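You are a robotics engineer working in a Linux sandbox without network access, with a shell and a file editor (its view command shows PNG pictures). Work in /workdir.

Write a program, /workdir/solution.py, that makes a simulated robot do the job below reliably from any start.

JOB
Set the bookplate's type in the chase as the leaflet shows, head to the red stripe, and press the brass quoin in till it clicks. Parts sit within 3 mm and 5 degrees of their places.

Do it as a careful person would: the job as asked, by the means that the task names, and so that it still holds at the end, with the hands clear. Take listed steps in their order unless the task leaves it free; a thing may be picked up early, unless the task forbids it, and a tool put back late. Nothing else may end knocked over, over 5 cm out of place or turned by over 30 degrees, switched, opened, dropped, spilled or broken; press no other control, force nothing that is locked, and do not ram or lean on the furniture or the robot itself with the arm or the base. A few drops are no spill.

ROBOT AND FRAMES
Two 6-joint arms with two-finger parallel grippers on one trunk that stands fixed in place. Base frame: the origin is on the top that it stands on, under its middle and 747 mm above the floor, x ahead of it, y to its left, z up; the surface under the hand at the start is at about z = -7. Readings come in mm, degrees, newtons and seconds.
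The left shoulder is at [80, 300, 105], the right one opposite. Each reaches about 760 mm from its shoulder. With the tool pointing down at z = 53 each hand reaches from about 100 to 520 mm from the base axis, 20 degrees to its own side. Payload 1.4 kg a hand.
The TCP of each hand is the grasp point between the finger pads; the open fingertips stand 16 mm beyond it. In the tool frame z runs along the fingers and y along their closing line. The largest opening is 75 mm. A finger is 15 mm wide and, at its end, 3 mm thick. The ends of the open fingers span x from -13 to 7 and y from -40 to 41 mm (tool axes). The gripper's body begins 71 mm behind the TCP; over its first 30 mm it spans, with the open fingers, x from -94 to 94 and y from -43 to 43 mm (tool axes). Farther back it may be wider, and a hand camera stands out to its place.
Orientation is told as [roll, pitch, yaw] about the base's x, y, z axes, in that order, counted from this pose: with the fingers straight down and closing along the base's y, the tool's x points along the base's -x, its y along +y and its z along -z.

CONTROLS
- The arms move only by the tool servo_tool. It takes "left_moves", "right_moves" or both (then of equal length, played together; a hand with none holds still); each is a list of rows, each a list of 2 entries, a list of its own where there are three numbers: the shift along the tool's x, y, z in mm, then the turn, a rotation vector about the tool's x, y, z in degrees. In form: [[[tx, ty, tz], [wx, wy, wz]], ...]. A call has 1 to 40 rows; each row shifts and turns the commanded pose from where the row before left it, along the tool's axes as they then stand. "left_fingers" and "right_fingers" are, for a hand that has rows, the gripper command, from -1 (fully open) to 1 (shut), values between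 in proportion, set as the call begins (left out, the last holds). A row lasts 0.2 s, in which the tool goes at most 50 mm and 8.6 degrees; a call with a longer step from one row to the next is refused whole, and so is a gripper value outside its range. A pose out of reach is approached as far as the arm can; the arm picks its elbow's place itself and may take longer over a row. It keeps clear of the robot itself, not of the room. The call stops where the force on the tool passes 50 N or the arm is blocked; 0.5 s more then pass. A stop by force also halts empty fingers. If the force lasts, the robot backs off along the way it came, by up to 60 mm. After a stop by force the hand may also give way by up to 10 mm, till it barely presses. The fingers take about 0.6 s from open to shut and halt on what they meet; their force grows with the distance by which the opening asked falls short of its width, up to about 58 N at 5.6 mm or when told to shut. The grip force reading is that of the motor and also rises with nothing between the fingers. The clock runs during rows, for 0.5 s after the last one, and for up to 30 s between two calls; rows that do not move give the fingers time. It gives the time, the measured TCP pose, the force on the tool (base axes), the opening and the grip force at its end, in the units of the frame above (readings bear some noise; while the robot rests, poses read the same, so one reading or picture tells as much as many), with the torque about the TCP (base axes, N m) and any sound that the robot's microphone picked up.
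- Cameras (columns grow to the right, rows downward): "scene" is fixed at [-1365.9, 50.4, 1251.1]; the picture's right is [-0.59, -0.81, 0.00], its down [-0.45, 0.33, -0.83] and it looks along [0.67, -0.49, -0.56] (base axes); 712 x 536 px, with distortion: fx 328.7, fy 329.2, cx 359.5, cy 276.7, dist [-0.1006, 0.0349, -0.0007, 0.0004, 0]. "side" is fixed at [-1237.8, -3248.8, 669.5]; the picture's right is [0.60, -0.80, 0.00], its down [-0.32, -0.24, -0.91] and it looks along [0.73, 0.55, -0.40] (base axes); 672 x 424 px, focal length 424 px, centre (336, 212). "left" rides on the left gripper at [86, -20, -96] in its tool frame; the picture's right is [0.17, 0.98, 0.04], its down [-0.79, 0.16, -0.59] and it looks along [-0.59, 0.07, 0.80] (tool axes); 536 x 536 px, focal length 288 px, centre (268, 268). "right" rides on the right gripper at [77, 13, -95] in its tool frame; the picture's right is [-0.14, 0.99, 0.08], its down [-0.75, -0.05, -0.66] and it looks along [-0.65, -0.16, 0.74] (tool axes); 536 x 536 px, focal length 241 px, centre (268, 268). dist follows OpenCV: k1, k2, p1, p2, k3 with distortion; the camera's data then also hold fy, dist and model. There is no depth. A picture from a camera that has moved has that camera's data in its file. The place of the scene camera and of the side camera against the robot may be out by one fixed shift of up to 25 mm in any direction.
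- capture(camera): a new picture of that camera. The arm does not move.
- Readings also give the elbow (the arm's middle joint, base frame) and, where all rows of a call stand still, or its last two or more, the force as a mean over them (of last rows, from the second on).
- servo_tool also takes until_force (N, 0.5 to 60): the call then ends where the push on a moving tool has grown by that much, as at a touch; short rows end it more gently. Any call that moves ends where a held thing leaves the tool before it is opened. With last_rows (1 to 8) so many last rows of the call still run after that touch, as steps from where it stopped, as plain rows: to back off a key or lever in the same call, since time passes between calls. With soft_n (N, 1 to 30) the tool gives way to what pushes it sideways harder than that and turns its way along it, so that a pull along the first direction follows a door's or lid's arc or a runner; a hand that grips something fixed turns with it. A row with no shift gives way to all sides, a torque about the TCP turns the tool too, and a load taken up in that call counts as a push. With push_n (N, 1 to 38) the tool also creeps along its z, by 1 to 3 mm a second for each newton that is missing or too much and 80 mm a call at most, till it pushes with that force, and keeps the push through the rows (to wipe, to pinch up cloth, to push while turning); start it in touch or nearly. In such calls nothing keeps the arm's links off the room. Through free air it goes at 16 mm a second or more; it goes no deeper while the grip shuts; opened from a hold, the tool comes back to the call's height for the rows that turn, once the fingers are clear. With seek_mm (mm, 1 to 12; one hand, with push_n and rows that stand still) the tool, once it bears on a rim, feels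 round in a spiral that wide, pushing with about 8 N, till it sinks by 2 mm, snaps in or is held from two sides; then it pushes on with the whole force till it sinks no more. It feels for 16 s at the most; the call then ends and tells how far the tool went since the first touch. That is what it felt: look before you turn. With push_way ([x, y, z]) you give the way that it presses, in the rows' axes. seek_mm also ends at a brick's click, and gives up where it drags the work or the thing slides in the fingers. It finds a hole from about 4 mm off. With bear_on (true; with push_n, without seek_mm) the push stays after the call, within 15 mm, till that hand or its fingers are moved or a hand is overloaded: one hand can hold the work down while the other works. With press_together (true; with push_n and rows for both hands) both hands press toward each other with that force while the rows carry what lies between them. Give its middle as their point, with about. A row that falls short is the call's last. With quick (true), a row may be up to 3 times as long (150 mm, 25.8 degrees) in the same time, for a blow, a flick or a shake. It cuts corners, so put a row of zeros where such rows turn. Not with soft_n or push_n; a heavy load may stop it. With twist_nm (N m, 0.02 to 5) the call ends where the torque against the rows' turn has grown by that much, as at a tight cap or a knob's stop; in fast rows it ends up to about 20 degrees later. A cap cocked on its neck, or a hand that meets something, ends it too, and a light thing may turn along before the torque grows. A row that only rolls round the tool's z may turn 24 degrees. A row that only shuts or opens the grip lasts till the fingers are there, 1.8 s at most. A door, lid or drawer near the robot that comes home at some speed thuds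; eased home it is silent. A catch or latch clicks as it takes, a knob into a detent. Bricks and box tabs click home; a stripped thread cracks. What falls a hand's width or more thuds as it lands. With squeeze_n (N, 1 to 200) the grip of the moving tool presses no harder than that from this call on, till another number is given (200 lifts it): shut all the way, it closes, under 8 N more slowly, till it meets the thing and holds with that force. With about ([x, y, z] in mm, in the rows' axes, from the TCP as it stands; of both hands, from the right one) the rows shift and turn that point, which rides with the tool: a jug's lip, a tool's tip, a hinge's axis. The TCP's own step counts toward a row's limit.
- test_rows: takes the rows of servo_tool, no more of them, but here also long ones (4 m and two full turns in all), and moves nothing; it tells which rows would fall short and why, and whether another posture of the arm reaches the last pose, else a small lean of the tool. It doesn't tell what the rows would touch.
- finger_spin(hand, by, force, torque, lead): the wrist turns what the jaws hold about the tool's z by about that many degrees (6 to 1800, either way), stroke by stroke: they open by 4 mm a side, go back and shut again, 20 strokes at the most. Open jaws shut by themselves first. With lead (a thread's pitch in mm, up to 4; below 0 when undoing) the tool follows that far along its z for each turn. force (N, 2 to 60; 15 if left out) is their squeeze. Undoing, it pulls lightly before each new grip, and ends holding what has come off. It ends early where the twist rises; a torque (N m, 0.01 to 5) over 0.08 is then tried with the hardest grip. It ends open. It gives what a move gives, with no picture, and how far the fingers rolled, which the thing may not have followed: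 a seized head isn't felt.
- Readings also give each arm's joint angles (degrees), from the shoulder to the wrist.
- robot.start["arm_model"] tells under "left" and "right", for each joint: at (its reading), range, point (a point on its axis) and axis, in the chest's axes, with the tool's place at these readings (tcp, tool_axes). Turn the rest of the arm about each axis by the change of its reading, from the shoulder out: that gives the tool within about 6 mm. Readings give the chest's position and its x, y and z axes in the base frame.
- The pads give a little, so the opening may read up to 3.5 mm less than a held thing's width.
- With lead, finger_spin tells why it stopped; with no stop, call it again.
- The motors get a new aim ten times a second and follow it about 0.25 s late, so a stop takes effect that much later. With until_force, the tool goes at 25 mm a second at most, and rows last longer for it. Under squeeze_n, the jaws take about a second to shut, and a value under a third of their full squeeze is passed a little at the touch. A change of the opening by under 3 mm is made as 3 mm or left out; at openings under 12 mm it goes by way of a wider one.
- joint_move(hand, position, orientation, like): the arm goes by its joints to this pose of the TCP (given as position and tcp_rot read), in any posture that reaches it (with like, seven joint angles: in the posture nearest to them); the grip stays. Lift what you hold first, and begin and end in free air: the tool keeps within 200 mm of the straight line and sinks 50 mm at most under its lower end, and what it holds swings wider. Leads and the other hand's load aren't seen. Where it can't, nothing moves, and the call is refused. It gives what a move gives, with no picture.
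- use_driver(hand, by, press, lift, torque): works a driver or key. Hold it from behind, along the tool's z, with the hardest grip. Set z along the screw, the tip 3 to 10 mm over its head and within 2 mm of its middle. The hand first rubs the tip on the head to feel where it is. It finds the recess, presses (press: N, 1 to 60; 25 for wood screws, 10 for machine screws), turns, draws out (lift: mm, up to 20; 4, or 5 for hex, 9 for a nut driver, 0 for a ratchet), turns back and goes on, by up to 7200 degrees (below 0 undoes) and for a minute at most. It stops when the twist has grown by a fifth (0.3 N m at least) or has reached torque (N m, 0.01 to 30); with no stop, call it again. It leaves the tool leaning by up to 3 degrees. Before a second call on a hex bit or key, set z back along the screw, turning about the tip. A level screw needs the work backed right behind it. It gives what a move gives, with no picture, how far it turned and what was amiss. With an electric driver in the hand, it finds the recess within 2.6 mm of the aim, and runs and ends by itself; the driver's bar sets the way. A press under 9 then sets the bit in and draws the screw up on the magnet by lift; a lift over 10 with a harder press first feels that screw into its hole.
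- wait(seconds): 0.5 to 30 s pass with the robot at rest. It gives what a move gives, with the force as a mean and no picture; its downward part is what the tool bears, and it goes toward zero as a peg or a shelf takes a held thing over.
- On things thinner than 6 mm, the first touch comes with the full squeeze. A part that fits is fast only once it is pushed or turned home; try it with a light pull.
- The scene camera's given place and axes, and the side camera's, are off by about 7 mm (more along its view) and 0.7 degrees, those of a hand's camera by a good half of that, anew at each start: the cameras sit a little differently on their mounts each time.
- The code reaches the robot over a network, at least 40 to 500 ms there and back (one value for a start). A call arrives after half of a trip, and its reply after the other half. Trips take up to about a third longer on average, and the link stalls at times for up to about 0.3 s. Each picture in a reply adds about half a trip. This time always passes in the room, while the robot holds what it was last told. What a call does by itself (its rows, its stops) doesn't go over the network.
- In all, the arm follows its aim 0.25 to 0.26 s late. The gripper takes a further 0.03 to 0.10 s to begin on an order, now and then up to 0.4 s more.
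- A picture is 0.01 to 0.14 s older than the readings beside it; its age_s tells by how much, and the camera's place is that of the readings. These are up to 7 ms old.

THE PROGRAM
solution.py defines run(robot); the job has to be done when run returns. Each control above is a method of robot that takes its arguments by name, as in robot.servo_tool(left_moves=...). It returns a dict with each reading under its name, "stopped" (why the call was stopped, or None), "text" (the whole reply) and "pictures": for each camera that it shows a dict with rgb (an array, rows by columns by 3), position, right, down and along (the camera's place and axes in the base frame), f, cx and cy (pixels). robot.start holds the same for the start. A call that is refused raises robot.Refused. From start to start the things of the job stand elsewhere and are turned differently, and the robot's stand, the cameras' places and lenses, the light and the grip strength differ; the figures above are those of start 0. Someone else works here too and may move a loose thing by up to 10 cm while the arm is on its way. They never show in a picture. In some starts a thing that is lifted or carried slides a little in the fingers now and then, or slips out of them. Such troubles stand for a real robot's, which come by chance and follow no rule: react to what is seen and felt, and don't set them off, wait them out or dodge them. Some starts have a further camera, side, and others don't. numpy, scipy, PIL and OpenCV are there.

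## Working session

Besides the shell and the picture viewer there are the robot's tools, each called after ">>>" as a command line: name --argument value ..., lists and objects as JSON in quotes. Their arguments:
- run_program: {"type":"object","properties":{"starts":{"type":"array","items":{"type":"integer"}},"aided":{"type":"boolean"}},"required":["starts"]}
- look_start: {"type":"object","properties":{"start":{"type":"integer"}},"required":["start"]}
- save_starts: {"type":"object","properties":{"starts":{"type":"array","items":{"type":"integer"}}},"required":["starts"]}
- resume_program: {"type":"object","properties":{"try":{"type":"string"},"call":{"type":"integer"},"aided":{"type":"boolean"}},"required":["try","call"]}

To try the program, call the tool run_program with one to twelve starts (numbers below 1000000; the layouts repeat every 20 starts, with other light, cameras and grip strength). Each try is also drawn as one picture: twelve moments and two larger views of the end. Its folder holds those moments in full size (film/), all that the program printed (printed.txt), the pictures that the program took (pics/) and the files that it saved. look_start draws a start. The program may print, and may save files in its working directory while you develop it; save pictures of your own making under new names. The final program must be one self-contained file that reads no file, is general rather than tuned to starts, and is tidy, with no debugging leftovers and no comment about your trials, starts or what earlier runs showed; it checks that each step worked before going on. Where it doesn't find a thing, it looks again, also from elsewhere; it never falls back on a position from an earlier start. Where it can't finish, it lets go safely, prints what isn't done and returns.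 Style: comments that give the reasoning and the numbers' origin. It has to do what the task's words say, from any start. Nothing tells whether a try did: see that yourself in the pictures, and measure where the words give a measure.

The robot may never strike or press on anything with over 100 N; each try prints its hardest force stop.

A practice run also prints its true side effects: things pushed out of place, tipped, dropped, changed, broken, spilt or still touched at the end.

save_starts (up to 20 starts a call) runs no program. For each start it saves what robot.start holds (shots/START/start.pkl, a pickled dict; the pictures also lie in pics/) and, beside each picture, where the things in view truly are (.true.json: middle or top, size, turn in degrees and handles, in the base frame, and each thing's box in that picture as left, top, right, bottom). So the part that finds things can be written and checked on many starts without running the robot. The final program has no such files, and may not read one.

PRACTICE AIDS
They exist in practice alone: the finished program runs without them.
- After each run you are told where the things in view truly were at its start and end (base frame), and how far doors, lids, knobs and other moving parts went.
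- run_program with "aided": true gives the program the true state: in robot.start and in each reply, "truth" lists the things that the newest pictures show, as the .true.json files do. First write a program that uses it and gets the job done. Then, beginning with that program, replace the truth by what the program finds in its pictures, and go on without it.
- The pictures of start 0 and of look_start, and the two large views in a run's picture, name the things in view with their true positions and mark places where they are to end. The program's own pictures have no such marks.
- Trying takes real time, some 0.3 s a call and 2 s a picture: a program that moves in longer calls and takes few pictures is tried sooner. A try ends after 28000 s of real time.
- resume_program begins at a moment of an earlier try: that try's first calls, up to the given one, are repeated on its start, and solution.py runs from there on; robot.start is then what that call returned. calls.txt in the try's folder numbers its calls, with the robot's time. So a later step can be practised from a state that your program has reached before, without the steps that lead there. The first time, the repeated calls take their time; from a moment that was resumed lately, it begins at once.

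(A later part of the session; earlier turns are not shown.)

```bash
cd /workdir; ls; ls dev dev/src runs; cat dev/src/10_geometry.py; cat dev/src/20_view.py
```

```text
dev
pics
runs
shots
solution.py
start0
dev:
base0.py
cal0.py
close0.py
close4.pkl
close9.pkl
fing0.py
fing1.py
grid0.py
grid1.py
lay.py
lib.py
mont.py
mos0.py
out.txt
src
t_kin.py

dev/src:
10_geometry.py
20_view.py
30_edges.py

runs:
002_start1
003_start0
004_start0
006_start0
006_start26
006_start5
007_start4
007_start9
008_start9
009_start9
import itertools

import cv2
import numpy as np
from scipy import fft, ndimage
from scipy.optimize import least_squares
from scipy.spatial.transform import Rotation


class Trouble(Exception):
    """A step did not work. Whoever catches this looks again and tries anew."""


# ======================================================================================
# Poses: 4 x 4 matrices, mm and degrees. "World" is the base frame with z = 0 on the mat.
# ======================================================================================

def turn(axis, degrees):
    """Turn about x (0), y (1) or z (2); an array of angles gives an array of poses."""
    angle = np.radians(degrees)
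    pose = np.zeros(np.shape(angle) + (4, 4))
    i, j = (axis + 1) % 3, (axis + 2) % 3
    pose[..., 3, 3] = pose[..., axis, axis] = 1
    pose[..., i, i] = pose[..., j, j] = np.cos(angle)
    pose[..., j, i] = np.sin(angle)
    pose[..., i, j] = -pose[..., j, i]
    return pose


def shift(x=0.0, y=0.0, z=0.0):
    pose = np.eye(4)
    pose[:3, 3] = x, y, z
    return pose


def flat(x, y, z, yaw):
    return shift(x, y, z) @ turn(2, yaw)


def from_vector(vector):
    """Pose from a shift (3 numbers) and a rotation vector (3 numbers)."""
    pose = shift(*vector[:3])
    pose[:3, :3] = cv2.Rodrigues(np.radians(np.asarray(vector[3:6], float)))[0]
    return pose


def to_vector(pose):
    return np.r_[pose[:3, 3], Rotation.from_matrix(pose[:3, :3]).as_rotvec(degrees=True)]


inv = np.linalg.inv


def norm(vectors):
    return np.linalg.norm(vectors, axis=-1)


def carry(pose, points):
    """Points given in the pose's own axes, expressed in its parent's."""
    return np.asarray(points, float) @ pose[:3, :3].T + pose[:3, 3]


def yaw_of(pose):
    return np.degrees(np.arctan2(pose[1, 0], pose[0, 0]))


def wrap(value, period=360.0):
    return (value + period / 2) % period - period / 2


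def apart(a, b):
    """Distance and angle between two poses."""
    step = to_vector(inv(a) @ b)
    return norm(step[:3]), norm(step[3:])


def between(a, b, mm, degrees):
    """Poses along the straight way from a to b (without a), in steps no longer than given."""
    step = to_vector(inv(a) @ b)
    count = int(max(1, np.ceil(norm(step[:3]) / mm), np.ceil(norm(step[3:]) / degrees)))
    return [a @ from_vector(step * (i + 1) / count) for i in range(count)]


# ======================================================================================
# Kinematics. The lengths are those of robot.start["arm_model"] with the upper arm
# upright, the forearm level and the tool down. Both arms use the same signs here.
# ======================================================================================

SIDE = {"left": 1, "right": -1}
TOOL_DOWN = np.diag([-1.0, 1.0, -1.0, 1.0])
SHOULDER_OUT, UPPER_ARM, FOREARM, WRIST_LINK = 20.0, 264.0, (245.0, 0.0, 60.0), 74.0
WRIST_TO_TCP = (-44.0, 0.0, -166.3)
# The ranges of arm_model, less a degree; the first joint never needs to face backward.
JOINT_RANGE = np.array([[-135, 135], [-87, 117], [15, 174], [-87, 87], [-87, 87], [-117, 117]], float)


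def foot_of(side):
    return np.array([60.0, 300.0 * SIDE[side], 105.0])


def link_poses(side, joints):
    """Frames at shoulder, elbow, both wrist joints and TCP, for one or many postures."""
    q = np.moveaxis(np.asarray(joints, float), -1, 0)
    shoulder = shift(*foot_of(side)) @ turn(2, q[0]) @ shift(SHOULDER_OUT) @ turn(1, q[1])
    elbow = shoulder @ shift(z=UPPER_ARM) @ turn(1, q[2] - 90)
    pitch = elbow @ shift(*FOREARM) @ turn(1, q[3] - 90)
    wrist = pitch @ shift(z=-WRIST_LINK) @ turn(0, q[4])
    return shoulder, elbow, pitch, wrist, wrist @ turn(2, q[5]) @ shift(*WRIST_TO_TCP) @ TOOL_DOWN


def forward(side, joints):
    return link_poses(side, joints)[-1]


def inverse(side, pose):
    """The elbow-up posture for one or many TCP poses; NaN where the arm is too short."""
    hand = pose @ TOOL_DOWN
    wrist = (hand @ inv(shift(*WRIST_TO_TCP)))[..., :3, 3] - foot_of(side)
    swing = np.arctan2(wrist[..., 1], wrist[..., 0])
    rest = turn(2, -np.degrees(swing)) @ hand
    lean = np.arctan2(rest[..., 0, 2], rest[..., 2, 2])
    tilt = np.arcsin(np.clip(-rest[..., 1, 2], -1, 1))
    spin = np.arctan2(rest[..., 1, 0], rest[..., 1, 1])
    out = norm(wrist[..., :2]) - SHOULDER_OUT + WRIST_LINK * np.sin(lean)
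    up = wrist[..., 2] + WRIST_LINK * np.cos(lean)
    span, fore = np.hypot(out, up), norm(FOREARM)
    with np.errstate(invalid="ignore"):
        shoulder = np.arctan2(out, up) - np.arccos((UPPER_ARM**2 + span**2 - fore**2) / (2 * UPPER_ARM * span))
        elbow = np.arccos((span**2 - UPPER_ARM**2 - fore**2) / (2 * UPPER_ARM * fore))
    elbow = elbow + np.arctan2(FOREARM[2], FOREARM[0])
    return np.degrees(np.stack([swing, shoulder, elbow, lean - shoulder - elbow + np.pi, tilt, spin], -1))


def joint_room(joints):
    """Degrees left to the nearest joint limit; below zero out of reach."""
    room = np.minimum(joints - JOINT_RANGE[:, 0], JOINT_RANGE[:, 1] - joints).min(-1)
    return np.nan_to_num(room, nan=-99.0)


def gravity_torque(side, joints):
    """Weight's torque (N m) on joints 2 to 5. The masses are rough: the calibration
    fits a factor to each torque."""
    frames = link_poses(side, joints)
    at = [frame[..., :3, 3] for frame in frames[:4]]
    hand = at[3] - 70 * frames[3][..., :3, 2]
    lumps = [(1.3, (at[0] + at[1]) / 2), (1.0, (at[1] + at[2]) / 2), (0.9, at[3]), (0.8, hand)]
    torques = []
    for joint in range(4):
        axis = frames[joint][..., :3, 1 if joint < 3 else 0]
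        lever = sum(mass * (centre - at[joint]) for mass, centre in lumps[joint:])
        torques.append((lever[..., 0] * axis[..., 1] - lever[..., 1] * axis[..., 0]) * 0.00981)
    return np.stack(torques, -1)


# ======================================================================================
# Pictures, and the cutting mat's grid as a measuring target
# ======================================================================================

# The grey mat is ruled in 13 by 19 cells over 680 by 960 mm (measured against the arms' travel).
GRID_PITCH = np.array([680 / 13, 960 / 19])


class View:
    """One picture. `pose` is the camera's (x right, y down, z along) in the world."""

    def __init__(self, picture):
        self.rgb = np.ascontiguousarray(picture["rgb"], np.uint8)
        self.focal = float(picture["f"])
        self.centre = np.array([picture["cx"], picture["cy"]], float) - 0.5  # counted in pixel middles
        self.size = np.array(self.rgb.shape[1::-1])
        u, _, v = np.linalg.svd(np.c_[picture["right"], picture["down"], picture["along"]])
        self.told_pose = shift(*picture["position"])
        self.told_pose[:3, :3] = u @ v
        self.pose = self.told_pose
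        self.open_sight = np.ones(self.rgb.shape[:2], np.uint8)  # 0 where the own hand hides the room
        self.on_grid = False

    @property
    def eye(self):
        return self.pose[:3, 3]

    def project(self, points):
        local = (np.asarray(points, float) - self.eye) @ self.pose[:3, :3]
        return local[..., :2] / np.maximum(local[..., 2:], 1.0) * self.focal + self.centre

    def rays(self, pixels):
        """Directions in the camera's own axes."""
        slope = (np.asarray(pixels, float) - self.centre) / self.focal
        return np.concatenate([slope, np.ones(slope.shape[:-1] + (1,))], -1)

    def on_plane(self, pixels, height):
        rays = self.rays(pixels) @ self.pose[:3, :3].T
        return self.eye + rays * ((height - self.eye[2]) / np.minimum(rays[..., 2:], -1e-3))

    def shows(self, points, border=3):
        """Which points lie inside the picture and are not behind the own hand."""
        pixels = self.project(points)
        inside = ((pixels > border) & (pixels < self.size - 1 - border)).all(-1)
        index = np.clip(np.round(pixels), 0, self.size - 1).astype(int)
        return inside & (self.open_sight[index[..., 1], index[..., 0]] > 0)


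def sample(image, pixels):
    """Image values at an array (rows, columns, 2) of pixel positions."""
    where = np.clip(pixels, -1e4, 1e4).astype(np.float32)
    return cv2.remap(image, where, None, cv2.INTER_LINEAR, borderMode=cv2.BORDER_REPLICATE)


def ridge_points(rgb):
    """Pixels on thin light lines with the same ground to either side: mask, exact places, normals."""
    grey = cv2.GaussianBlur(np.log(rgb.mean(2, dtype=np.float32) + 20), (0, 0), 1.1)
    first, second = np.float32([[-0.5, 0, 0.5]]), np.float32([[1, -2, 1]])
    gx, gy, xx, yy = (cv2.filter2D(grey, -1, k) for k in (first, first.T, second, second.T))
    xy = cv2.filter2D(gx, -1, first.T)
    a, b = (cv2.GaussianBlur(v, (0, 0), 1.0) for v in (yy - xx, -2 * xy))
    angle = 0.5 * np.arctan2(b, a)
    nx, ny = np.cos(angle), np.sin(angle)
    bend = -(xx * nx * nx + 2 * xy * nx * ny + yy * ny * ny)
    to_crest = (gx * nx + gy * ny) / np.maximum(bend, 1e-6)
    pixels, normal = np.dstack(np.indices(grey.shape)[::-1]), np.dstack([nx, ny])
    one, other = sample(grey, pixels - 3.5 * normal), sample(grey, pixels + 3.5 * normal)
    rise = grey - np.maximum(one, other)
    # The thresholds lie just over the grain; the lines are 3 to 20 % lighter than the mat.
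    mask = ((bend > 0.003) & (abs(to_crest) < 0.7) & (rise > 0.012)
            & (abs(one - other) < 0.03 + 0.5 * rise) & (np.hypot(a, b) > 0.0015))
    mask[:4] = mask[-4:] = mask[:, :4] = mask[:, -4:] = False
    return mask, pixels + to_crest[..., None] * normal, angle


def line_pieces(view):
    """Straight pieces of the grey mat's ruling, as (count, 2 ends, 2) pixels."""
    mask, places, angle = ridge_points(view.rgb)
    mask &= view.open_sight > 0
    runs = []
    for direction in np.arange(8) * np.pi / 8:
        alike = mask & (np.cos(2 * (angle - direction)) > 0.72)
        _, labels, stats, _ = cv2.connectedComponentsWithStats(alike.astype(np.uint8))
        for label in 1 + np.nonzero(stats[1:, 4] >= 12)[0]:
            x, y, w, h = stats[label, :4]
            rows, columns = np.nonzero(labels[y:y + h, x:x + w] == label)
            runs.append((rows + y, columns + x))
    used = np.zeros(mask.shape, bool)
    pieces = []
    for run in sorted(runs, key=lambda r: -len(r[0])):
        red, green, blue = view.rgb[run].mean(0) + 10
        # The green mat next door has a ruling of its own, and wood has a grain.
        if used[run].mean() > 0.3 or green > 1.27 * red or red > 1.7 * blue:
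            continue
        middle = places[run].mean(0)
        spread, axes = np.linalg.eigh(np.cov((places[run] - middle).T))
        half = np.sqrt(3 * spread[1]) * axes[:, 1]
        if spread[0] < 0.35**2 and norm(half) > 5.5:
            used[run] = True
            pieces.append([middle - half, middle + half])
    return np.reshape(pieces, (-1, 2, 2))


def steep_pieces(view, pose):
    """Rays to the ends of the line pieces that the camera looks down on, and their lengths."""
    rays = view.rays(view.pieces)
    steep = ((rays @ pose[2, :3]) / norm(rays)).max(1, initial=-1) < -0.35
    return rays[steep], norm(view.pieces[steep, 0] - view.pieces[steep, 1])


def search_grid(view, guess):
    """A first camera pose in the grid's axes, from a guess that may be 8 degrees and a
    fifth of the height out. It holds but for quarter turns and whole cells; of those it
    takes the nearest to the guess."""
    rays, length = steep_pieces(view, guess)
    if len(rays) < 8:
        return None
    planes = np.cross(rays[:, 0], rays[:, 1])
    planes /= norm(planes)[:, None]
    # With the right tilt all lines run along two directions that are square to each other.
    best = (0.0, guess)
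    for a, b in itertools.product(np.arange(-8.0, 8.1), repeat=2):
        tilted = from_vector([0, 0, 0, a, b, 0]) @ guess
        heading = np.degrees(np.arctan2(planes @ tilted[1, :3], planes @ tilted[0, :3]))
        votes = np.exp(-(wrap(heading[:, None] - heading, 90) / 1.2) ** 2) @ length
        if votes.max() > best[0]:
            best = (votes.max(), turn(2, -wrap(heading[votes.argmax()], 90)) @ tilted)
    normals = planes @ best[1][:3, :3].T
    family, each = (abs(normals[:, 1]) > abs(normals[:, 0])).astype(int), np.arange(len(rays))
    fair = abs(normals[each, 1 - family]) < 0.04

    def askew(vector):
        return ((normals @ from_vector(np.r_[0, 0, 0, vector])[:3, :3].T)[each, 1 - family] * length)[fair]

    fix = least_squares(lambda v: np.r_[askew(v), 0.1 * v], np.zeros(3), loss="cauchy", f_scale=0.3).x
    pose = from_vector(np.r_[0, 0, 0, fix]) @ best[1]
    # At the right height the lines repeat with the pitch; their phase gives the position.
    world = rays @ pose[:3, :3].T
    slope = (world[each, :, family] / -world[..., 2]).mean(1)
    heights = guess[2, 3] * np.arange(0.8, 1.2, 0.002)
    waves = np.array([(length * fair * (family == k)) @ np.exp(2j * np.pi * np.outer(slope, heights) / GRID_PITCH[k])
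                      for k in (0, 1)])
    peak = abs(waves).sum(0).argmax()
    phase = -np.angle(waves[:, peak]) / (2 * np.pi) * GRID_PITCH
    pose[:3, 3] = *(guess[:2, 3] + wrap(phase - guess[:2, 3], GRID_PITCH)), heights[peak]
    return pose


def refine_on_grid(view, start, trust):
    """Camera pose in the grid's axes from a start within a few mm, and the length of the
    lines that bear it out (pixels, in the poorer direction). `trust` is the start's
    spread (mm, degrees); it decides where the lines leave something open."""
    rays, length = steep_pieces(view, start)
    if len(rays) < 6:
        return start, 0.0
    each, pose = np.arange(len(rays)), start
    stiffness = 1 / np.repeat(trust, 3) ** 2
    for scale in (6.0, 3.0, 1.5, 0.8, 0.4, 0.3, 0.3):  # pixels; narrowing sheds the strays
        world = rays @ pose[:3, :3].T
        ends = pose[:2, 3] + world[..., :2] * (pose[2, 3] / -world[..., 2:])
        family = abs(ends[:, 0] - ends[:, 1]).argmin(1)
        line = np.round(ends[each, :, family].mean(1) / GRID_PITCH[family]) * GRID_PITCH[family]
        # Each line spans a plane with the eye; a piece's ends should lie in it.
        plane = np.zeros((len(rays), 3))
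        plane[each, family], plane[:, 2] = pose[2, 3], line - pose[family, 3]
        pixels = (view.focal / norm(plane @ pose[:3, :2]))[:, None]
        miss = (world * plane[:, None]).sum(2) * pixels
        by_shift = np.zeros(world.shape)
        by_shift[each, :, family], by_shift[..., 2] = -world[..., 2], world[each, :, family]
        slopes = np.concatenate([by_shift, np.radians(np.cross(world, plane[:, None]))], 2) * pixels[..., None]
        # A piece of 30 pixels is placed to about 0.2 pixels.
        weight = length / 30 / (1 + (miss**2).max(1) / scale**2) ** 2 / max(0.2, scale / 3) ** 2
        moved = np.r_[pose[:3, 3] - start[:3, 3], to_vector(pose @ inv(start))[3:]]
        step = np.linalg.solve(np.einsum("n,nki,nkj->ij", weight, slopes, slopes) + np.diag(stiffness),
                               -np.einsum("n,nki,nk->i", weight, slopes, miss) - stiffness * moved)
        pose = shift(*pose[:3, 3]) @ from_vector(step) @ shift(*-pose[:3, 3]) @ pose
    good = abs(miss).max(1) < 0.7
    return pose, min(length[good & (family == k)].sum() for k in (0, 1))
```

```bash
cd /workdir; cat dev/src/30_edges.py; cat dev/lib.py; cat dev/mont.py; cat dev/lay.py
```

```text
# ======================================================================================
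# Wire models and how they are fitted to a picture's edges
# ======================================================================================

class Shape:
    """Edges cut into short pieces, with the solid boxes that can hide them.

    A row of `pieces` holds five vectors: middle, half length, the normals of the two faces
    that meet there (seen if one of them is), and the way to the darker side (zero: unknown).
    """

    def __init__(self):
        self.pieces = np.zeros((0, 5, 3))
        self.boxes = np.zeros((0, 2, 3))

    def line(self, a, b, faces=((0, 0, 1), (0, 0, 1)), dark=(0, 0, 0), step=4.0):
        a, b = np.array(a, float), np.array(b, float)
        count = max(1, round(norm(b - a) / step))
        rows = np.zeros((count, 5, 3))
        rows[:, 0] = a + np.outer((np.arange(count) + 0.5) / count, b - a)
        rows[:, 1:] = (b - a) / count / 2, *faces, dark
        self.pieces = np.concatenate([self.pieces, rows])
        return self

    def solid(self, low, high):
        self.boxes = np.concatenate([self.boxes, [[low, high]]])
        return self

    def box(self, low, high, step=4.0):
        ends, unit = np.array([low, high], float), np.eye(3)
        for along, (m, n) in itertools.product(range(3), itertools.product((0, 1), repeat=2)):
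            i, j = (along + 1) % 3, (along + 2) % 3
            edge = ends.copy()
            edge[:, i], edge[:, j] = ends[m, i], ends[n, j]
            self.line(*edge, faces=(unit[i] * (2 * m - 1), unit[j] * (2 * n - 1)), step=step)
        return self.solid(low, high)

    def scaled(self, factor):
        other = Shape()
        other.pieces, other.boxes = self.pieces.copy(), self.boxes * factor
        other.pieces[:, :2] *= factor
        return other


def hidden_by(boxes, pose, points, eye):
    """Which points the boxes (in `pose`) hide from the eye. The boxes are shrunk by 0.2 mm
    so that they do not hide their own edges."""
    back = inv(pose)
    start = carry(back, points)[:, None]
    way = carry(back, eye) - start + 1e-9
    one, other = (boxes[:, 0] + 0.2 - start) / way, (boxes[:, 1] - 0.2 - start) / way
    enters, leaves = np.minimum(one, other).max(2), np.maximum(one, other).min(2)
    return ((enters < leaves) & (leaves > 0) & (enters < 1)).any(1)


def visible_pieces(view, shape, pose, others=()):
    """The shape's pieces that this view shows; `others` are (shape, pose) that may hide them."""
    sight = carry(inv(pose), view.eye) - shape.pieces[:, 0]
    facing = np.einsum("nfk,nk->nf", shape.pieces[:, 2:4], sight) / norm(sight)[:, None]
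    pieces = shape.pieces[facing.max(1) > 0.08]
    points = carry(pose, pieces[:, 0])
    seen = view.shows(points)
    for solid, place in ((shape, pose), *others):
        seen &= ~hidden_by(solid.boxes, place, points, view.eye)
    return pieces[seen]


def edge_candidates(view, pieces, pose, reach):
    """Across each piece, the four clearest edges within `reach` pixels.
    Gives the pieces' pixels, their normals, the edges' offsets and their clearness (0 to 1)."""
    middle = view.project(carry(pose, pieces[:, 0]))
    half = view.project(carry(pose, pieces[:, 0] + pieces[:, 1])) - middle
    normal = half[:, ::-1] * [1, -1] / np.maximum(norm(half), 1e-6)[:, None]
    across, along = np.arange(-reach - 2, reach + 2.1, 0.5), np.linspace(-0.8, 0.8, 5)
    spots = (middle[:, None, None] + along[:, None, None] * half[:, None, None]
             + across[:, None] * normal[:, None, None])
    profile = sample(view.rgb, spots.reshape(len(pieces), -1, 2)).reshape(len(pieces), 5, -1, 3).mean(1)
    slope = 2 * ndimage.gaussian_filter1d(profile, 1.3, axis=1, order=1, mode="nearest")
    steepness = norm(slope) / np.sqrt(3)
    darker = np.sign(((view.project(carry(pose, pieces[:, 0] + pieces[:, 4])) - middle) * normal).sum(1))
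    contrast = steepness / (profile.mean(2) + 25)
    # A slope of 1.5 % a pixel stands clear of the grain. Sharpening leaves weaker false
    # edges two pixels beside a strong one; the second factor takes those down.
    clear = contrast**2 / (contrast**2 + 0.015**2)
    clear *= (steepness / (ndimage.maximum_filter1d(steepness, 11, axis=1) + 1e-6)) ** 2
    clear *= slope.sum(2) * darker[:, None] <= 0
    before, here, after = steepness[:, :-2], steepness[:, 1:-1], steepness[:, 2:]
    clear = clear[:, 1:-1] * ((here > before) & (here >= after))
    offset = across[1:-1] + 0.25 * np.clip((after - before) / np.maximum(2 * here - before - after, 1e-6), -1, 1)
    best = np.argsort(-clear, axis=1)[:, :4]
    return middle, normal, np.take_along_axis(offset, best, 1), np.take_along_axis(clear, best, 1)


class Fit:
    """A fitted pose and size factor, the share of the edge pieces that found an edge, and their number."""

    def __init__(self, pose, size, score, count):
        self.pose, self.size, self.score, self.count = pose, size, score, count


def fit_edges(views, shape, guess, spread, reach=4.0, others=()):
    """Fit a shape's pose to the edges in one or more views.

    `spread` tells how far the guess may be out: shifts and turns in the shape's own axes,
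    then the size (0.01 is 1 %). Each piece is drawn to all edges near it, the more the
    nearer, within a window that narrows; so a wrong edge beside the right one does no harm.
    """
    spread = np.maximum(np.asarray(spread, float), 1e-5)
    state, score, count = np.zeros(7), 0.0, 0

    def posed(vector):
        return guess @ from_vector(vector) @ np.diag([1 + vector[6]] * 3 + [1])

    for window in (reach, min(reach, 2.0)):
        pose, found = posed(state), []
        for view in views:
            pieces = visible_pieces(view, shape, pose, others)
            if len(pieces):
                middle, normal, offset, clear = edge_candidates(view, pieces, pose, window)
                slopes = [((view.project(carry(posed(state + 1e-3 * unit), pieces[:, 0])) - middle) * normal).sum(1)
                          for unit in np.eye(7)]
                found.append((np.transpose(slopes) * 1e3, offset, clear))
        if not found:
            return Fit(guess, 1.0, 0.0, 0)
        slopes, offset, clear = (np.concatenate(column) for column in zip(*found))
        step = np.zeros(7)
        for width in np.geomspace(0.6 * window, 0.45, 12):
            pull = clear * np.exp(-0.5 * ((offset - (slopes @ step)[:, None]) / width) ** 2)
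            pull /= (pull.sum(1, keepdims=True) + 0.25) * width**2  # 0.25: the odds that the edge is not there
            step = np.linalg.solve((slopes.T * pull.sum(1)) @ slopes + np.diag(spread**-2.0),
                                   slopes.T @ (pull * offset).sum(1) - state / spread**2)
        state = state + step
        hits = (clear * np.exp(-0.5 * ((offset - (slopes @ step)[:, None]) / 0.7) ** 2)).max(1)
        score, count = hits.mean(), len(hits)
    return Fit(guess @ from_vector(state), 1 + state[6], score, count)


import glob as _g, pickle, json, time, sys
for _f in sorted(_g.glob('/workdir/dev/src/*.py')): exec(compile(open(_f).read(),_f,'exec'))
np.set_printoptions(precision=2,suppress=True,linewidth=170)
def read_pose(r,h):
    a=r[h+'_tcp_rot'];return shift(*r[h+'_position'])@turn(2,a[2])@turn(1,a[1])@turn(0,a[0])@TOOL_DOWN
def draw(view,items,z=2,box=None):
    im=cv2.resize(view.rgb[...,::-1],None,fx=z,fy=z,interpolation=cv2.INTER_CUBIC)
    for k,(sh,pose) in enumerate(items):
        P=visible_pieces(view,sh,pose,[it for j,it in enumerate(items) if j!=k])
        for a,b in zip(view.project(carry(pose,P[:,0]-.5*P[:,1])),view.project(carry(pose,P[:,0]+.5*P[:,1]))):
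            cv2.line(im,tuple(np.int32(((a+.5)*z-.5)*16)),tuple(np.int32(((b+.5)*z-.5)*16)),(0,255,0),1,cv2.LINE_AA,4)
    if box is not None:
        c,r=box;c=np.clip(np.int32(c),r,536-r);im=im[(c[1]-r)*z:(c[1]+r)*z,(c[0]-r)*z:(c[0]+r)*z]
    return im[::-1,::-1].copy()
def sheet(ims,cols,name='m',labels=None):
    ims=[i.copy() for i in ims]
    if labels:
        for i,l in zip(ims,labels): cv2.putText(i,str(l),(3,14),0,.45,(0,0,0),3);cv2.putText(i,str(l),(3,14),0,.45,(0,255,255),1)
    H=max(i.shape[0] for i in ims);W=max(i.shape[1] for i in ims)
    ims=[cv2.copyMakeBorder(i,0,H-i.shape[0],0,W-i.shape[1],0) for i in ims]
    while len(ims)%cols: ims.append(ims[0]*0)
    cv2.imwrite('/workdir/pics/'+name+'.png',np.vstack([np.hstack(ims[i:i+cols]) for i in range(0,len(ims),cols)]))
import sys,cv2,numpy as np,os
# mont.py out cols scale rot files...
out,cols,sc,rot=sys.argv[1],int(sys.argv[2]),float(sys.argv[3]),int(sys.argv[4])
ims=[]
for f in sys.argv[5:]:
    im=cv2.imread(f)
    if rot: im=im[::-1,::-1].copy()
    im=cv2.resize(im,None,fx=sc,fy=sc,interpolation=cv2.INTER_CUBIC if sc>1 else cv2.INTER_AREA)
    lab=f.split('/')[-3][-8:]+' '+os.path.basename(f)[:-4] if f.count('/')>=2 else os.path.basename(f)
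    cv2.putText(im,lab,(3,14),0,.45,(0,255,255),1);ims.append(im)
H=max(i.shape[0] for i in ims);W=max(i.shape[1] for i in ims)
ims=[cv2.copyMakeBorder(i,0,H-i.shape[0],0,W-i.shape[1],0) for i in ims]
while len(ims)%cols: ims.append(ims[0]*0)
cv2.imwrite('/workdir/pics/'+out+'.png',np.vstack([np.hstack(ims[i:i+cols]) for i in range(0,len(ims),cols)]))
import json,glob,sys
import numpy as np, cv2
def things(s):
    out={}
    for f in glob.glob(f'/workdir/shots/{s}/pics/*.true.json'):
        for t in json.load(open(f))['things']:
            out[(t['name'],tuple(t.get('centre',t.get('top',[0]))))]=t
    return list(out.values())
if __name__=='__main__':
    ims=[]
    for s in range(20):
        T=things(s)
        im=np.full((400,700,3),255,np.uint8)
        P=lambda p:(int(350-p[1]/2),int(380-p[0]/2))
        for y in(300,-300): cv2.circle(im,P((60,y)),20,(0,0,0),1)
        cv2.putText(im,str(s),(5,20),0,.7,(0,0,0),2)
        for t in T:
            if t['centre'][2]<-50: continue
            if 'size' in t:
                a=np.radians(t.get('yaw',0));sx,sy=t['size'][:2]
                R=np.array([[np.cos(a),-np.sin(a)],[np.sin(a),np.cos(a)]])
                c=[np.array(t['centre'][:2])+R@[i*sx/2,j*sy/2] for i,j in((1,1),(1,-1),(-1,-1),(-1,1))]
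                if 'chase' in t['name']: cv2.line(im,P(c[0]),P(c[3]),(0,0,255),3)
            else: c=t['corners']
            col=(0,0,255) if t.get('tilt',0)>20 else (0,120,0)
            cv2.polylines(im,[np.array([P(p) for p in c])],True,col,1)
            n=t['name'].replace('letter ','').replace(' block','')
            cv2.putText(im,n[:14],P(t['centre']),0,.4,(200,0,0),1)
        cv2.rectangle(im,(0,0),(699,399),(0,0,0))
        ims.append(im)
    for k in range(2):
        cv2.imwrite(f'/workdir/pics/lay{k}.png',np.vstack([np.hstack(ims[k*10+2*i:k*10+2*i+2]) for i in range(5)]))
```

```bash
cd /workdir; cat dev/base0.py; cat dev/fing1.py; cat dev/cal0.py; cat dev/close0.py
```

```text
import numpy as np, cv2, pickle, json
from scipy.spatial.transform import Rotation as Rot
R0=np.diag([-1.,1,-1])
def rpy(r,p,y): return Rot.from_euler('xyz',[r,p,y],degrees=True).as_matrix()@R0
def torpy(R): return Rot.from_matrix(R@R0.T).as_euler('xyz',degrees=True)
class Arm:
    def __init__(s,robot,h):
        s.robot=robot;s.h=h;s.upd(robot.start);s.cp=s.p.copy();s.cR=s.R.copy()
    def upd(s,r):
        s.r=r;s.p=np.array(r[s.h+'_position']);s.R=rpy(*r[s.h+'_tcp_rot'])
    def go(s,p,R,fingers=None,step=40,still=0,**kw):
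        p=np.array(p,float)
        rv=Rot.from_matrix(s.cR.T@R).as_rotvec(degrees=True)
        n=int(max(1,np.ceil(np.linalg.norm(p-s.cp)/step),np.ceil(np.linalg.norm(rv)/8)))
        rows=[];Rc=s.cR.copy()
        for i in range(n):
            rows.append([(Rc.T@(p-s.cp)/n).tolist(),(rv/n).tolist()])
            Rc=Rc@Rot.from_rotvec(rv/n,degrees=True).as_matrix()
        rows+=[[[0,0,0],[0,0,0]]]*still
        a={s.h+'_moves':rows}
        if fingers is not None:a[s.h+'_fingers']=fingers
        r=s.robot.servo_tool(**a,**kw)
        s.cp=p;s.cR=R;s.upd(r)
        print(s.h,'t',r['time'],'cmd',p.round(1),torpy(R).round(1),'err',(s.p-p).round(1),Rot.from_matrix(s.R@R.T).as_rotvec(degrees=True).round(1),'F',r[s.h+'_ft_force'],r[s.h+'_joint angles'],r['stopped'],list(r['pictures']))
        return r
def Rx(a): return Rot.from_euler('x',a,degrees=True).as_matrix()
def Ry(a): return Rot.from_euler('y',a,degrees=True).as_matrix()
def Rz(a): return Rot.from_euler('z',a,degrees=True).as_matrix()
def fk(h,q):
    sg=1 if h=='left' else -1
    A=Rz(q[0]);p=np.array([60,300*sg,105.])+A@[20,0,0]
    A=A@Ry(q[1]);p=p+A@[0,0,264]
    A=A@Ry(q[2]-90);p=p+A@[245,0,60]
    A=A@Ry(q[3]-90);p=p+A@[0,0,-74]
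    A=A@Rx(q[4])@Rz(q[5]);p=p+A@[-44,0,-166.3]
    return p,A@R0
LOG=[]
def snap(a):
    r=a.robot.capture(camera=a.h);p=r['pictures'][a.h]
    LOG.append(dict(h=a.h,pic=p,r={k:v for k,v in a.r.items() if k not in('pictures','truth')},truth=r.get('truth')))
def dump(): pickle.dump(LOG,open('log.pkl','wb'))
LIM=np.array([[-140,140],[-86,116],[4,173],[-87,87],[-87,87],[-117,117.]])
def ik(h,p,R):
    sg=1 if h=='left' else -1
    M=R@R0;w=np.array(p)+M@[44,0,166.3]-[60,300*sg,105]
    a=np.degrees(np.arctan2(w[1],w[0]));N=Rz(-a)@M
    b=np.degrees(np.arctan2(N[0,2],N[2,2]));c=np.degrees(np.arcsin(-N[1,2]));d=np.degrees(np.arctan2(N[1,0],N[1,1]))
    r=np.hypot(w[0],w[1])-20+74*np.sin(np.radians(b));z=w[2]+74*np.cos(np.radians(b))
    l2=np.hypot(245,60);D=np.hypot(r,z)
    if D>264+l2-1: return None
    q2=np.degrees(np.arctan2(r,z)-np.arccos((264**2+D*D-l2*l2)/(2*264*D)))
    q3=180-np.degrees(np.arccos((264**2+l2*l2-D*D)/(2*264*l2)))+np.degrees(np.arctan2(60,245))
    q=np.array([a,q2,q3,b-q2-q3+180,c,d])
    return q if ((q>LIM[:,0])&(q<LIM[:,1])).all() else None
OUT=open('out.txt','w')
def say(*a): print(*a,file=OUT,flush=True)
def path(s,poses,fingers=None,still=0,**kw):
    rows=[]
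    for p,R in poses:
        rows.append([(s.cR.T@(p-s.cp)).tolist(),Rot.from_matrix(s.cR.T@R).as_rotvec(degrees=True).tolist()]);s.cp,s.cR=p,R
    rows+=[[[0,0,0],[0,0,0]]]*still
    for i in range(0,len(rows),40):
        a={s.h+'_moves':rows[i:i+40]}
        if fingers is not None:a[s.h+'_fingers']=fingers
        s.upd(s.robot.servo_tool(**a,**kw))
    if s.r['stopped'] or np.linalg.norm(s.p-s.cp)>8 or Rot.from_matrix(s.R.T@s.cR).magnitude()>.04: say('SHORT',s.h,s.p,s.cp,s.r['stopped']);s.cp,s.cR=s.p,s.R
def goq(s,*qs,**kw):
    q0=ik(s.h,s.cp,s.cR);P=[]
    for q in qs:
        q=np.array(q,float);n=int(max(1,np.ceil(np.linalg.norm(q-q0)/4.5)))
        P+=[fk(s.h,q0+(q-q0)*(i+1)/n) for i in range(n)];q0=q
    path(s,P,**kw)
from lib import *
def hv(s,h):
    S=pickle.load(open(f'/workdir/shots/{s}/start.pkl','rb'));v=View(S['pictures'][h]);v.pose=inv(read_pose(S,h))@v.told_pose;v.nom=v.pose.copy();v.op=S[h+'_opening'];return v
if __name__=='__main__':
    V=[hv(18,'left'),hv(1000,'right')]
    # name: (-y in im1, +y in im1, -y in im2, +y in im2)
    A={'tipin':[(460,92),(982,210),(535,1049),(982,978)],'tipout':[(447,95),(997,211),(520,1048),(996,978)],'tipfar':[(466,135),(957,258),(558,1092),(983,1025)],
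    'pad':[(178,545),(1143,665),(349,1416),(1119,1347)],'knee':[(335,205),(1072,350),(440,1165),(1072,1075)],'hip':[None,(1290,615),(232,1372),None],'basein':[(95,650),None,None,None]}
    N=list(A)[:6]
    def res(x):
        o=[]
        for k,v in enumerate(V): v.pose=v.nom@from_vector(x[18+6*k:24+6*k]);o+=list(x[18+6*k:24+6*k]/[2.5,2.5,5,.3,.3,.3])
        for i,n in enumerate(N):
            p=x[3*i:3*i+3]
            if n in('tipin','tipfar','pad'): o.append(p[1]*20)
            for j,uv in enumerate(A[n]):
                if uv is None: continue
                sg=(-1,1)[j%2];o+=list(V[j//2].project([p[0],sg*(37.5+p[1]),p[2]])-[uv[0]/3-.33,(uv[1]-930*(j//2))/3+190-.33])
        return np.array(o)
    o=least_squares(res,np.zeros(30),loss='soft_l1');print(dict(zip(N,o.x[:18].reshape(6,3))),o.x[18:],o.fun)
from grid1 import *
import sys
def canon(e):
    h=e['h'];sg=1 if h=='left' else -1;q=e['r'][h+'_joint angles']
    return np.array([-sg*q[0],q[1],q[3],q[4],sg*(q[5]-90),sg*q[6]])
def chain(h,q):
    sg=1 if h=='left' else -1
    P=[];Ax=[]
    p=np.array([60,300*sg,105.]);P.append(p);Ax.append([0,0,1])
    A=Rz(q[0]);p=p+A@[20,0,0];P.append(p);Ax.append(A[:,1])
    A=A@Ry(q[1]);p=p+A@[0,0,264];P.append(p);Ax.append(A[:,1])
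    A=A@Ry(q[2]-90);p=p+A@[245,0,60];P.append(p);Ax.append(A[:,1])
    A=A@Ry(q[3]-90);p=p+A@[0,0,-74];P.append(p);Ax.append(A[:,0])
    A=A@Rx(q[4]);P.append(p);Ax.append(A[:,2]);A=A@Rz(q[5]);g=p+A@[0,0,-70];p=p+A@[-44,0,-166.3]
    P=np.array(P);Ax=np.array(Ax,float)
    ms=[(1,1.3,(P[1]+P[2])/2),(2,1.0,(P[2]+P[3])/2),(3,.5,(P[3]+P[4])/2),(4,.4,P[4]),(5,.8,g)]
    tq=np.array([sum(np.cross(c-P[j],[0,0,-9.81*m])@Ax[j] for k,m,c in ms if k>=j)/1000 for j in range(6)])
    return p,A@R0,tq,P,Ax
if __name__=='__main__':
 for run,z0 in(('006_start5',-9),('006_start0',-7),('006_start26',-4)):
    LL=pickle.load(open(f'/workdir/runs/{run}/loc.pkl','rb'))
    for h in('left','right'):
        L=[e for e in LL if e['h']==h]
        for e in L:
            e['q']=canon(e);p=np.array(e['r'][h+'_position']);R=rpy(*e['r'][h+'_tcp_rot'])
            e['p'],e['R']=p,R;e['f']=chain(h,e['q'])
            e['ct']=R.T@(e['pic']['position']-p);e['cR']=R.T@camR(e['pic'])
        yaw=np.median([Rot.from_matrix(e['loc'][0]@camR(e['pic']).T).as_euler('xyz',degrees=True)[2] for e in L])
        def pred(x,e):
            p,R=fk(h,e['q']+np.r_[0,x[:4],0]+e['f'][2]*np.r_[0,x[4:8],0])
            p0,R00=e['f'][:2]
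            C=p+R@(R00.T@(e['pic']['position']-p0)+x[8:11]);Q=R@rv(np.radians(x[11:14]))@R00.T@camR(e['pic'])
            M=rv(np.radians([x[19],x[20],0]))@Rz(yaw+x[14]);return M@Q,M@C+x[15:18]-[0,0,z0]
        def res(x,wxy=1):
            o=[]
            for e in L:
                Q,C=pred(x,e);d=C-e['loc'][1]*(1+x[18]/100);P=PI*(1+x[18]/100);d[:2]=((d[:2]+P/2)%P-P/2)*wxy
                o.append(np.r_[d,Rot.from_matrix(Q@e['loc'][0].T).as_rotvec(degrees=True)*4])
            return np.array(o)
        sd=np.r_[[3]*4,[.5]*4,[5]*3,[1,1,4],5,100,100,10,3,.01,.01]
        x=least_squares(lambda x:np.r_[res(x,0).ravel(),x/sd*.5],np.zeros(21),loss='soft_l1').x
        d=res(x)[:,:2];x[15:17]=-np.angle(np.exp(2j*np.pi*d/PI).sum(0))*PI/2/np.pi
        x=least_squares(lambda x:np.r_[res(x).ravel(),x/sd*.5],x,loss='soft_l1').x
        print(run,h,'off',x[:4],'sag',x[4:8],'cam',x[8:14],'mat',x[14:]);r=res(x)/[1,1,1,4,4,4];print('  rms',np.sqrt((r**2).mean(0)),'med',np.median(abs(r),0),'fkerr',np.std([e['f'][0]-e['p'] for e in L],0),np.std([e['ct'] for e in L],0))
from grid1 import *
import glob,json
TR={9:dict(z0=-4,s=184/188,T=[('chase',397,37,-96),('star',417,192,59),('E',321,249,-39),('X',484,320,26),('L',271,350,30),('B',405,444,-126),('R',510,155,-50),('I',230,137,-164),('S',219,-11,99),('reglet',152,-144,40),('bar',382,-139,37),('quoin',295,-234,-107),('F',416,322,-100),('P',437,259,-117)]),
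4:dict(z0=-2,s=196/188,T=[('chase',307,-78,-105),('star',325,304,167),('E',404,221,179),('X',315,93,28),('L',379,-358,92),('I',243,196,74),('B',452,-49,-172),('R',121,-20,179),('bar',257,-429,12),('quoin',283,-302,-103),('F',388,160,-113)])}
def load(d):
    out=[]
    for f in sorted(glob.glob(d+'/pics/*_left.png')+glob.glob(d+'/pics/*_right.png')):
        p=json.load(open(f[:-3]+'json'));p['rgb']=cv2.imread(f)[...,::-1].copy();p['name']=f.split('/')[-1];p['position']=np.array(p['position']);out.append(p)
    return out
def rect(p,Q,C,c,yaw,z,half,res):
    g=(np.arange(int(2*half/res))+.5)*res-half;U,V=np.meshgrid(g,-g)
    P=np.stack([U,V,0*U],-1)@Rz(yaw).T+[c[0],c[1],z];X=(P-C)@Q
    uv=(X[...,:2]/np.maximum(X[...,2:],1)*p['f']+[p['cx']-.5,p['cy']-.5]).astype(np.float32)
    return cv2.remap(p['rgb'],uv,None,cv2.INTER_CUBIC)
if __name__=='__main__':
  for s in(9,4):
    V=load(f'/workdir/runs/007_start{s}');z0=TR[s]['z0']
    for p in V: p['loc']=locate(p,z0)
    V=[p for p in V if p['loc'][2]>15 and p['loc'][3]<.2]
    yaw=np.median([Rot.from_matrix(p['loc'][0]@camR(p).T).as_euler('xyz',degrees=True)[2] for p in V])
    d=np.array([(Rz(yaw)@p['position']-p['loc'][1]*1.009)[:2] for p in V]);P=PI*1.009
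    ph=np.angle(np.exp(2j*np.pi*d/P).sum(0))*P/2/np.pi
    for p,dd in zip(V,d):
        C=p['loc'][1]*1.009;C[:2]+=ph+np.round((dd-ph)/P)*P;p['C']=Rz(-yaw)@C;p['Q']=Rz(-yaw)@p['loc'][0]
    V=[p for p in V if np.linalg.norm(p['C']-p['position']+[0,0,z0])<22]
    print(s,len(V));pickle.dump(V,open(f'/workdir/dev/close{s}.pkl','wb'))
    ims=[]
    for n,x,y,a in TR[s]['T']:
        sc=[]
        for p in V:
            X=(np.array([x,y,22])-p['C'])@p['Q'];u=X[:2]/X[2]*p['f']
            sc.append(np.linalg.norm(X)**2/(p['C'][2]-22) if X[2]>0 and abs(u[0])<220 and -230<u[1]<(-30 if n!='chase' else 0) else 1e9)
        for i in np.argsort(sc)[:1]:
            h={'chase':110,'bar':75,'reglet':75,'quoin':50}.get(n,28)
            im=rect(V[i],V[i]['Q'],V[i]['C'],(x,y),a,{'chase':24,'bar':20,'reglet':20,'quoin':16}.get(n,23)*TR[s]['s'],h,2*h/280)
            cv2.putText(im,n+' '+V[i]['name'][:5],(3,14),0,.5,(255,255,0),1);ims.append(im[:280,:280])
    TR[s]['ims']=ims
  ims=TR[9]['ims']+TR[4]['ims']
  cv2.imwrite('/workdir/pics/m.png',np.vstack([np.hstack(ims[i:i+5]) for i in range(0,25,5)])[...,::-1])
```

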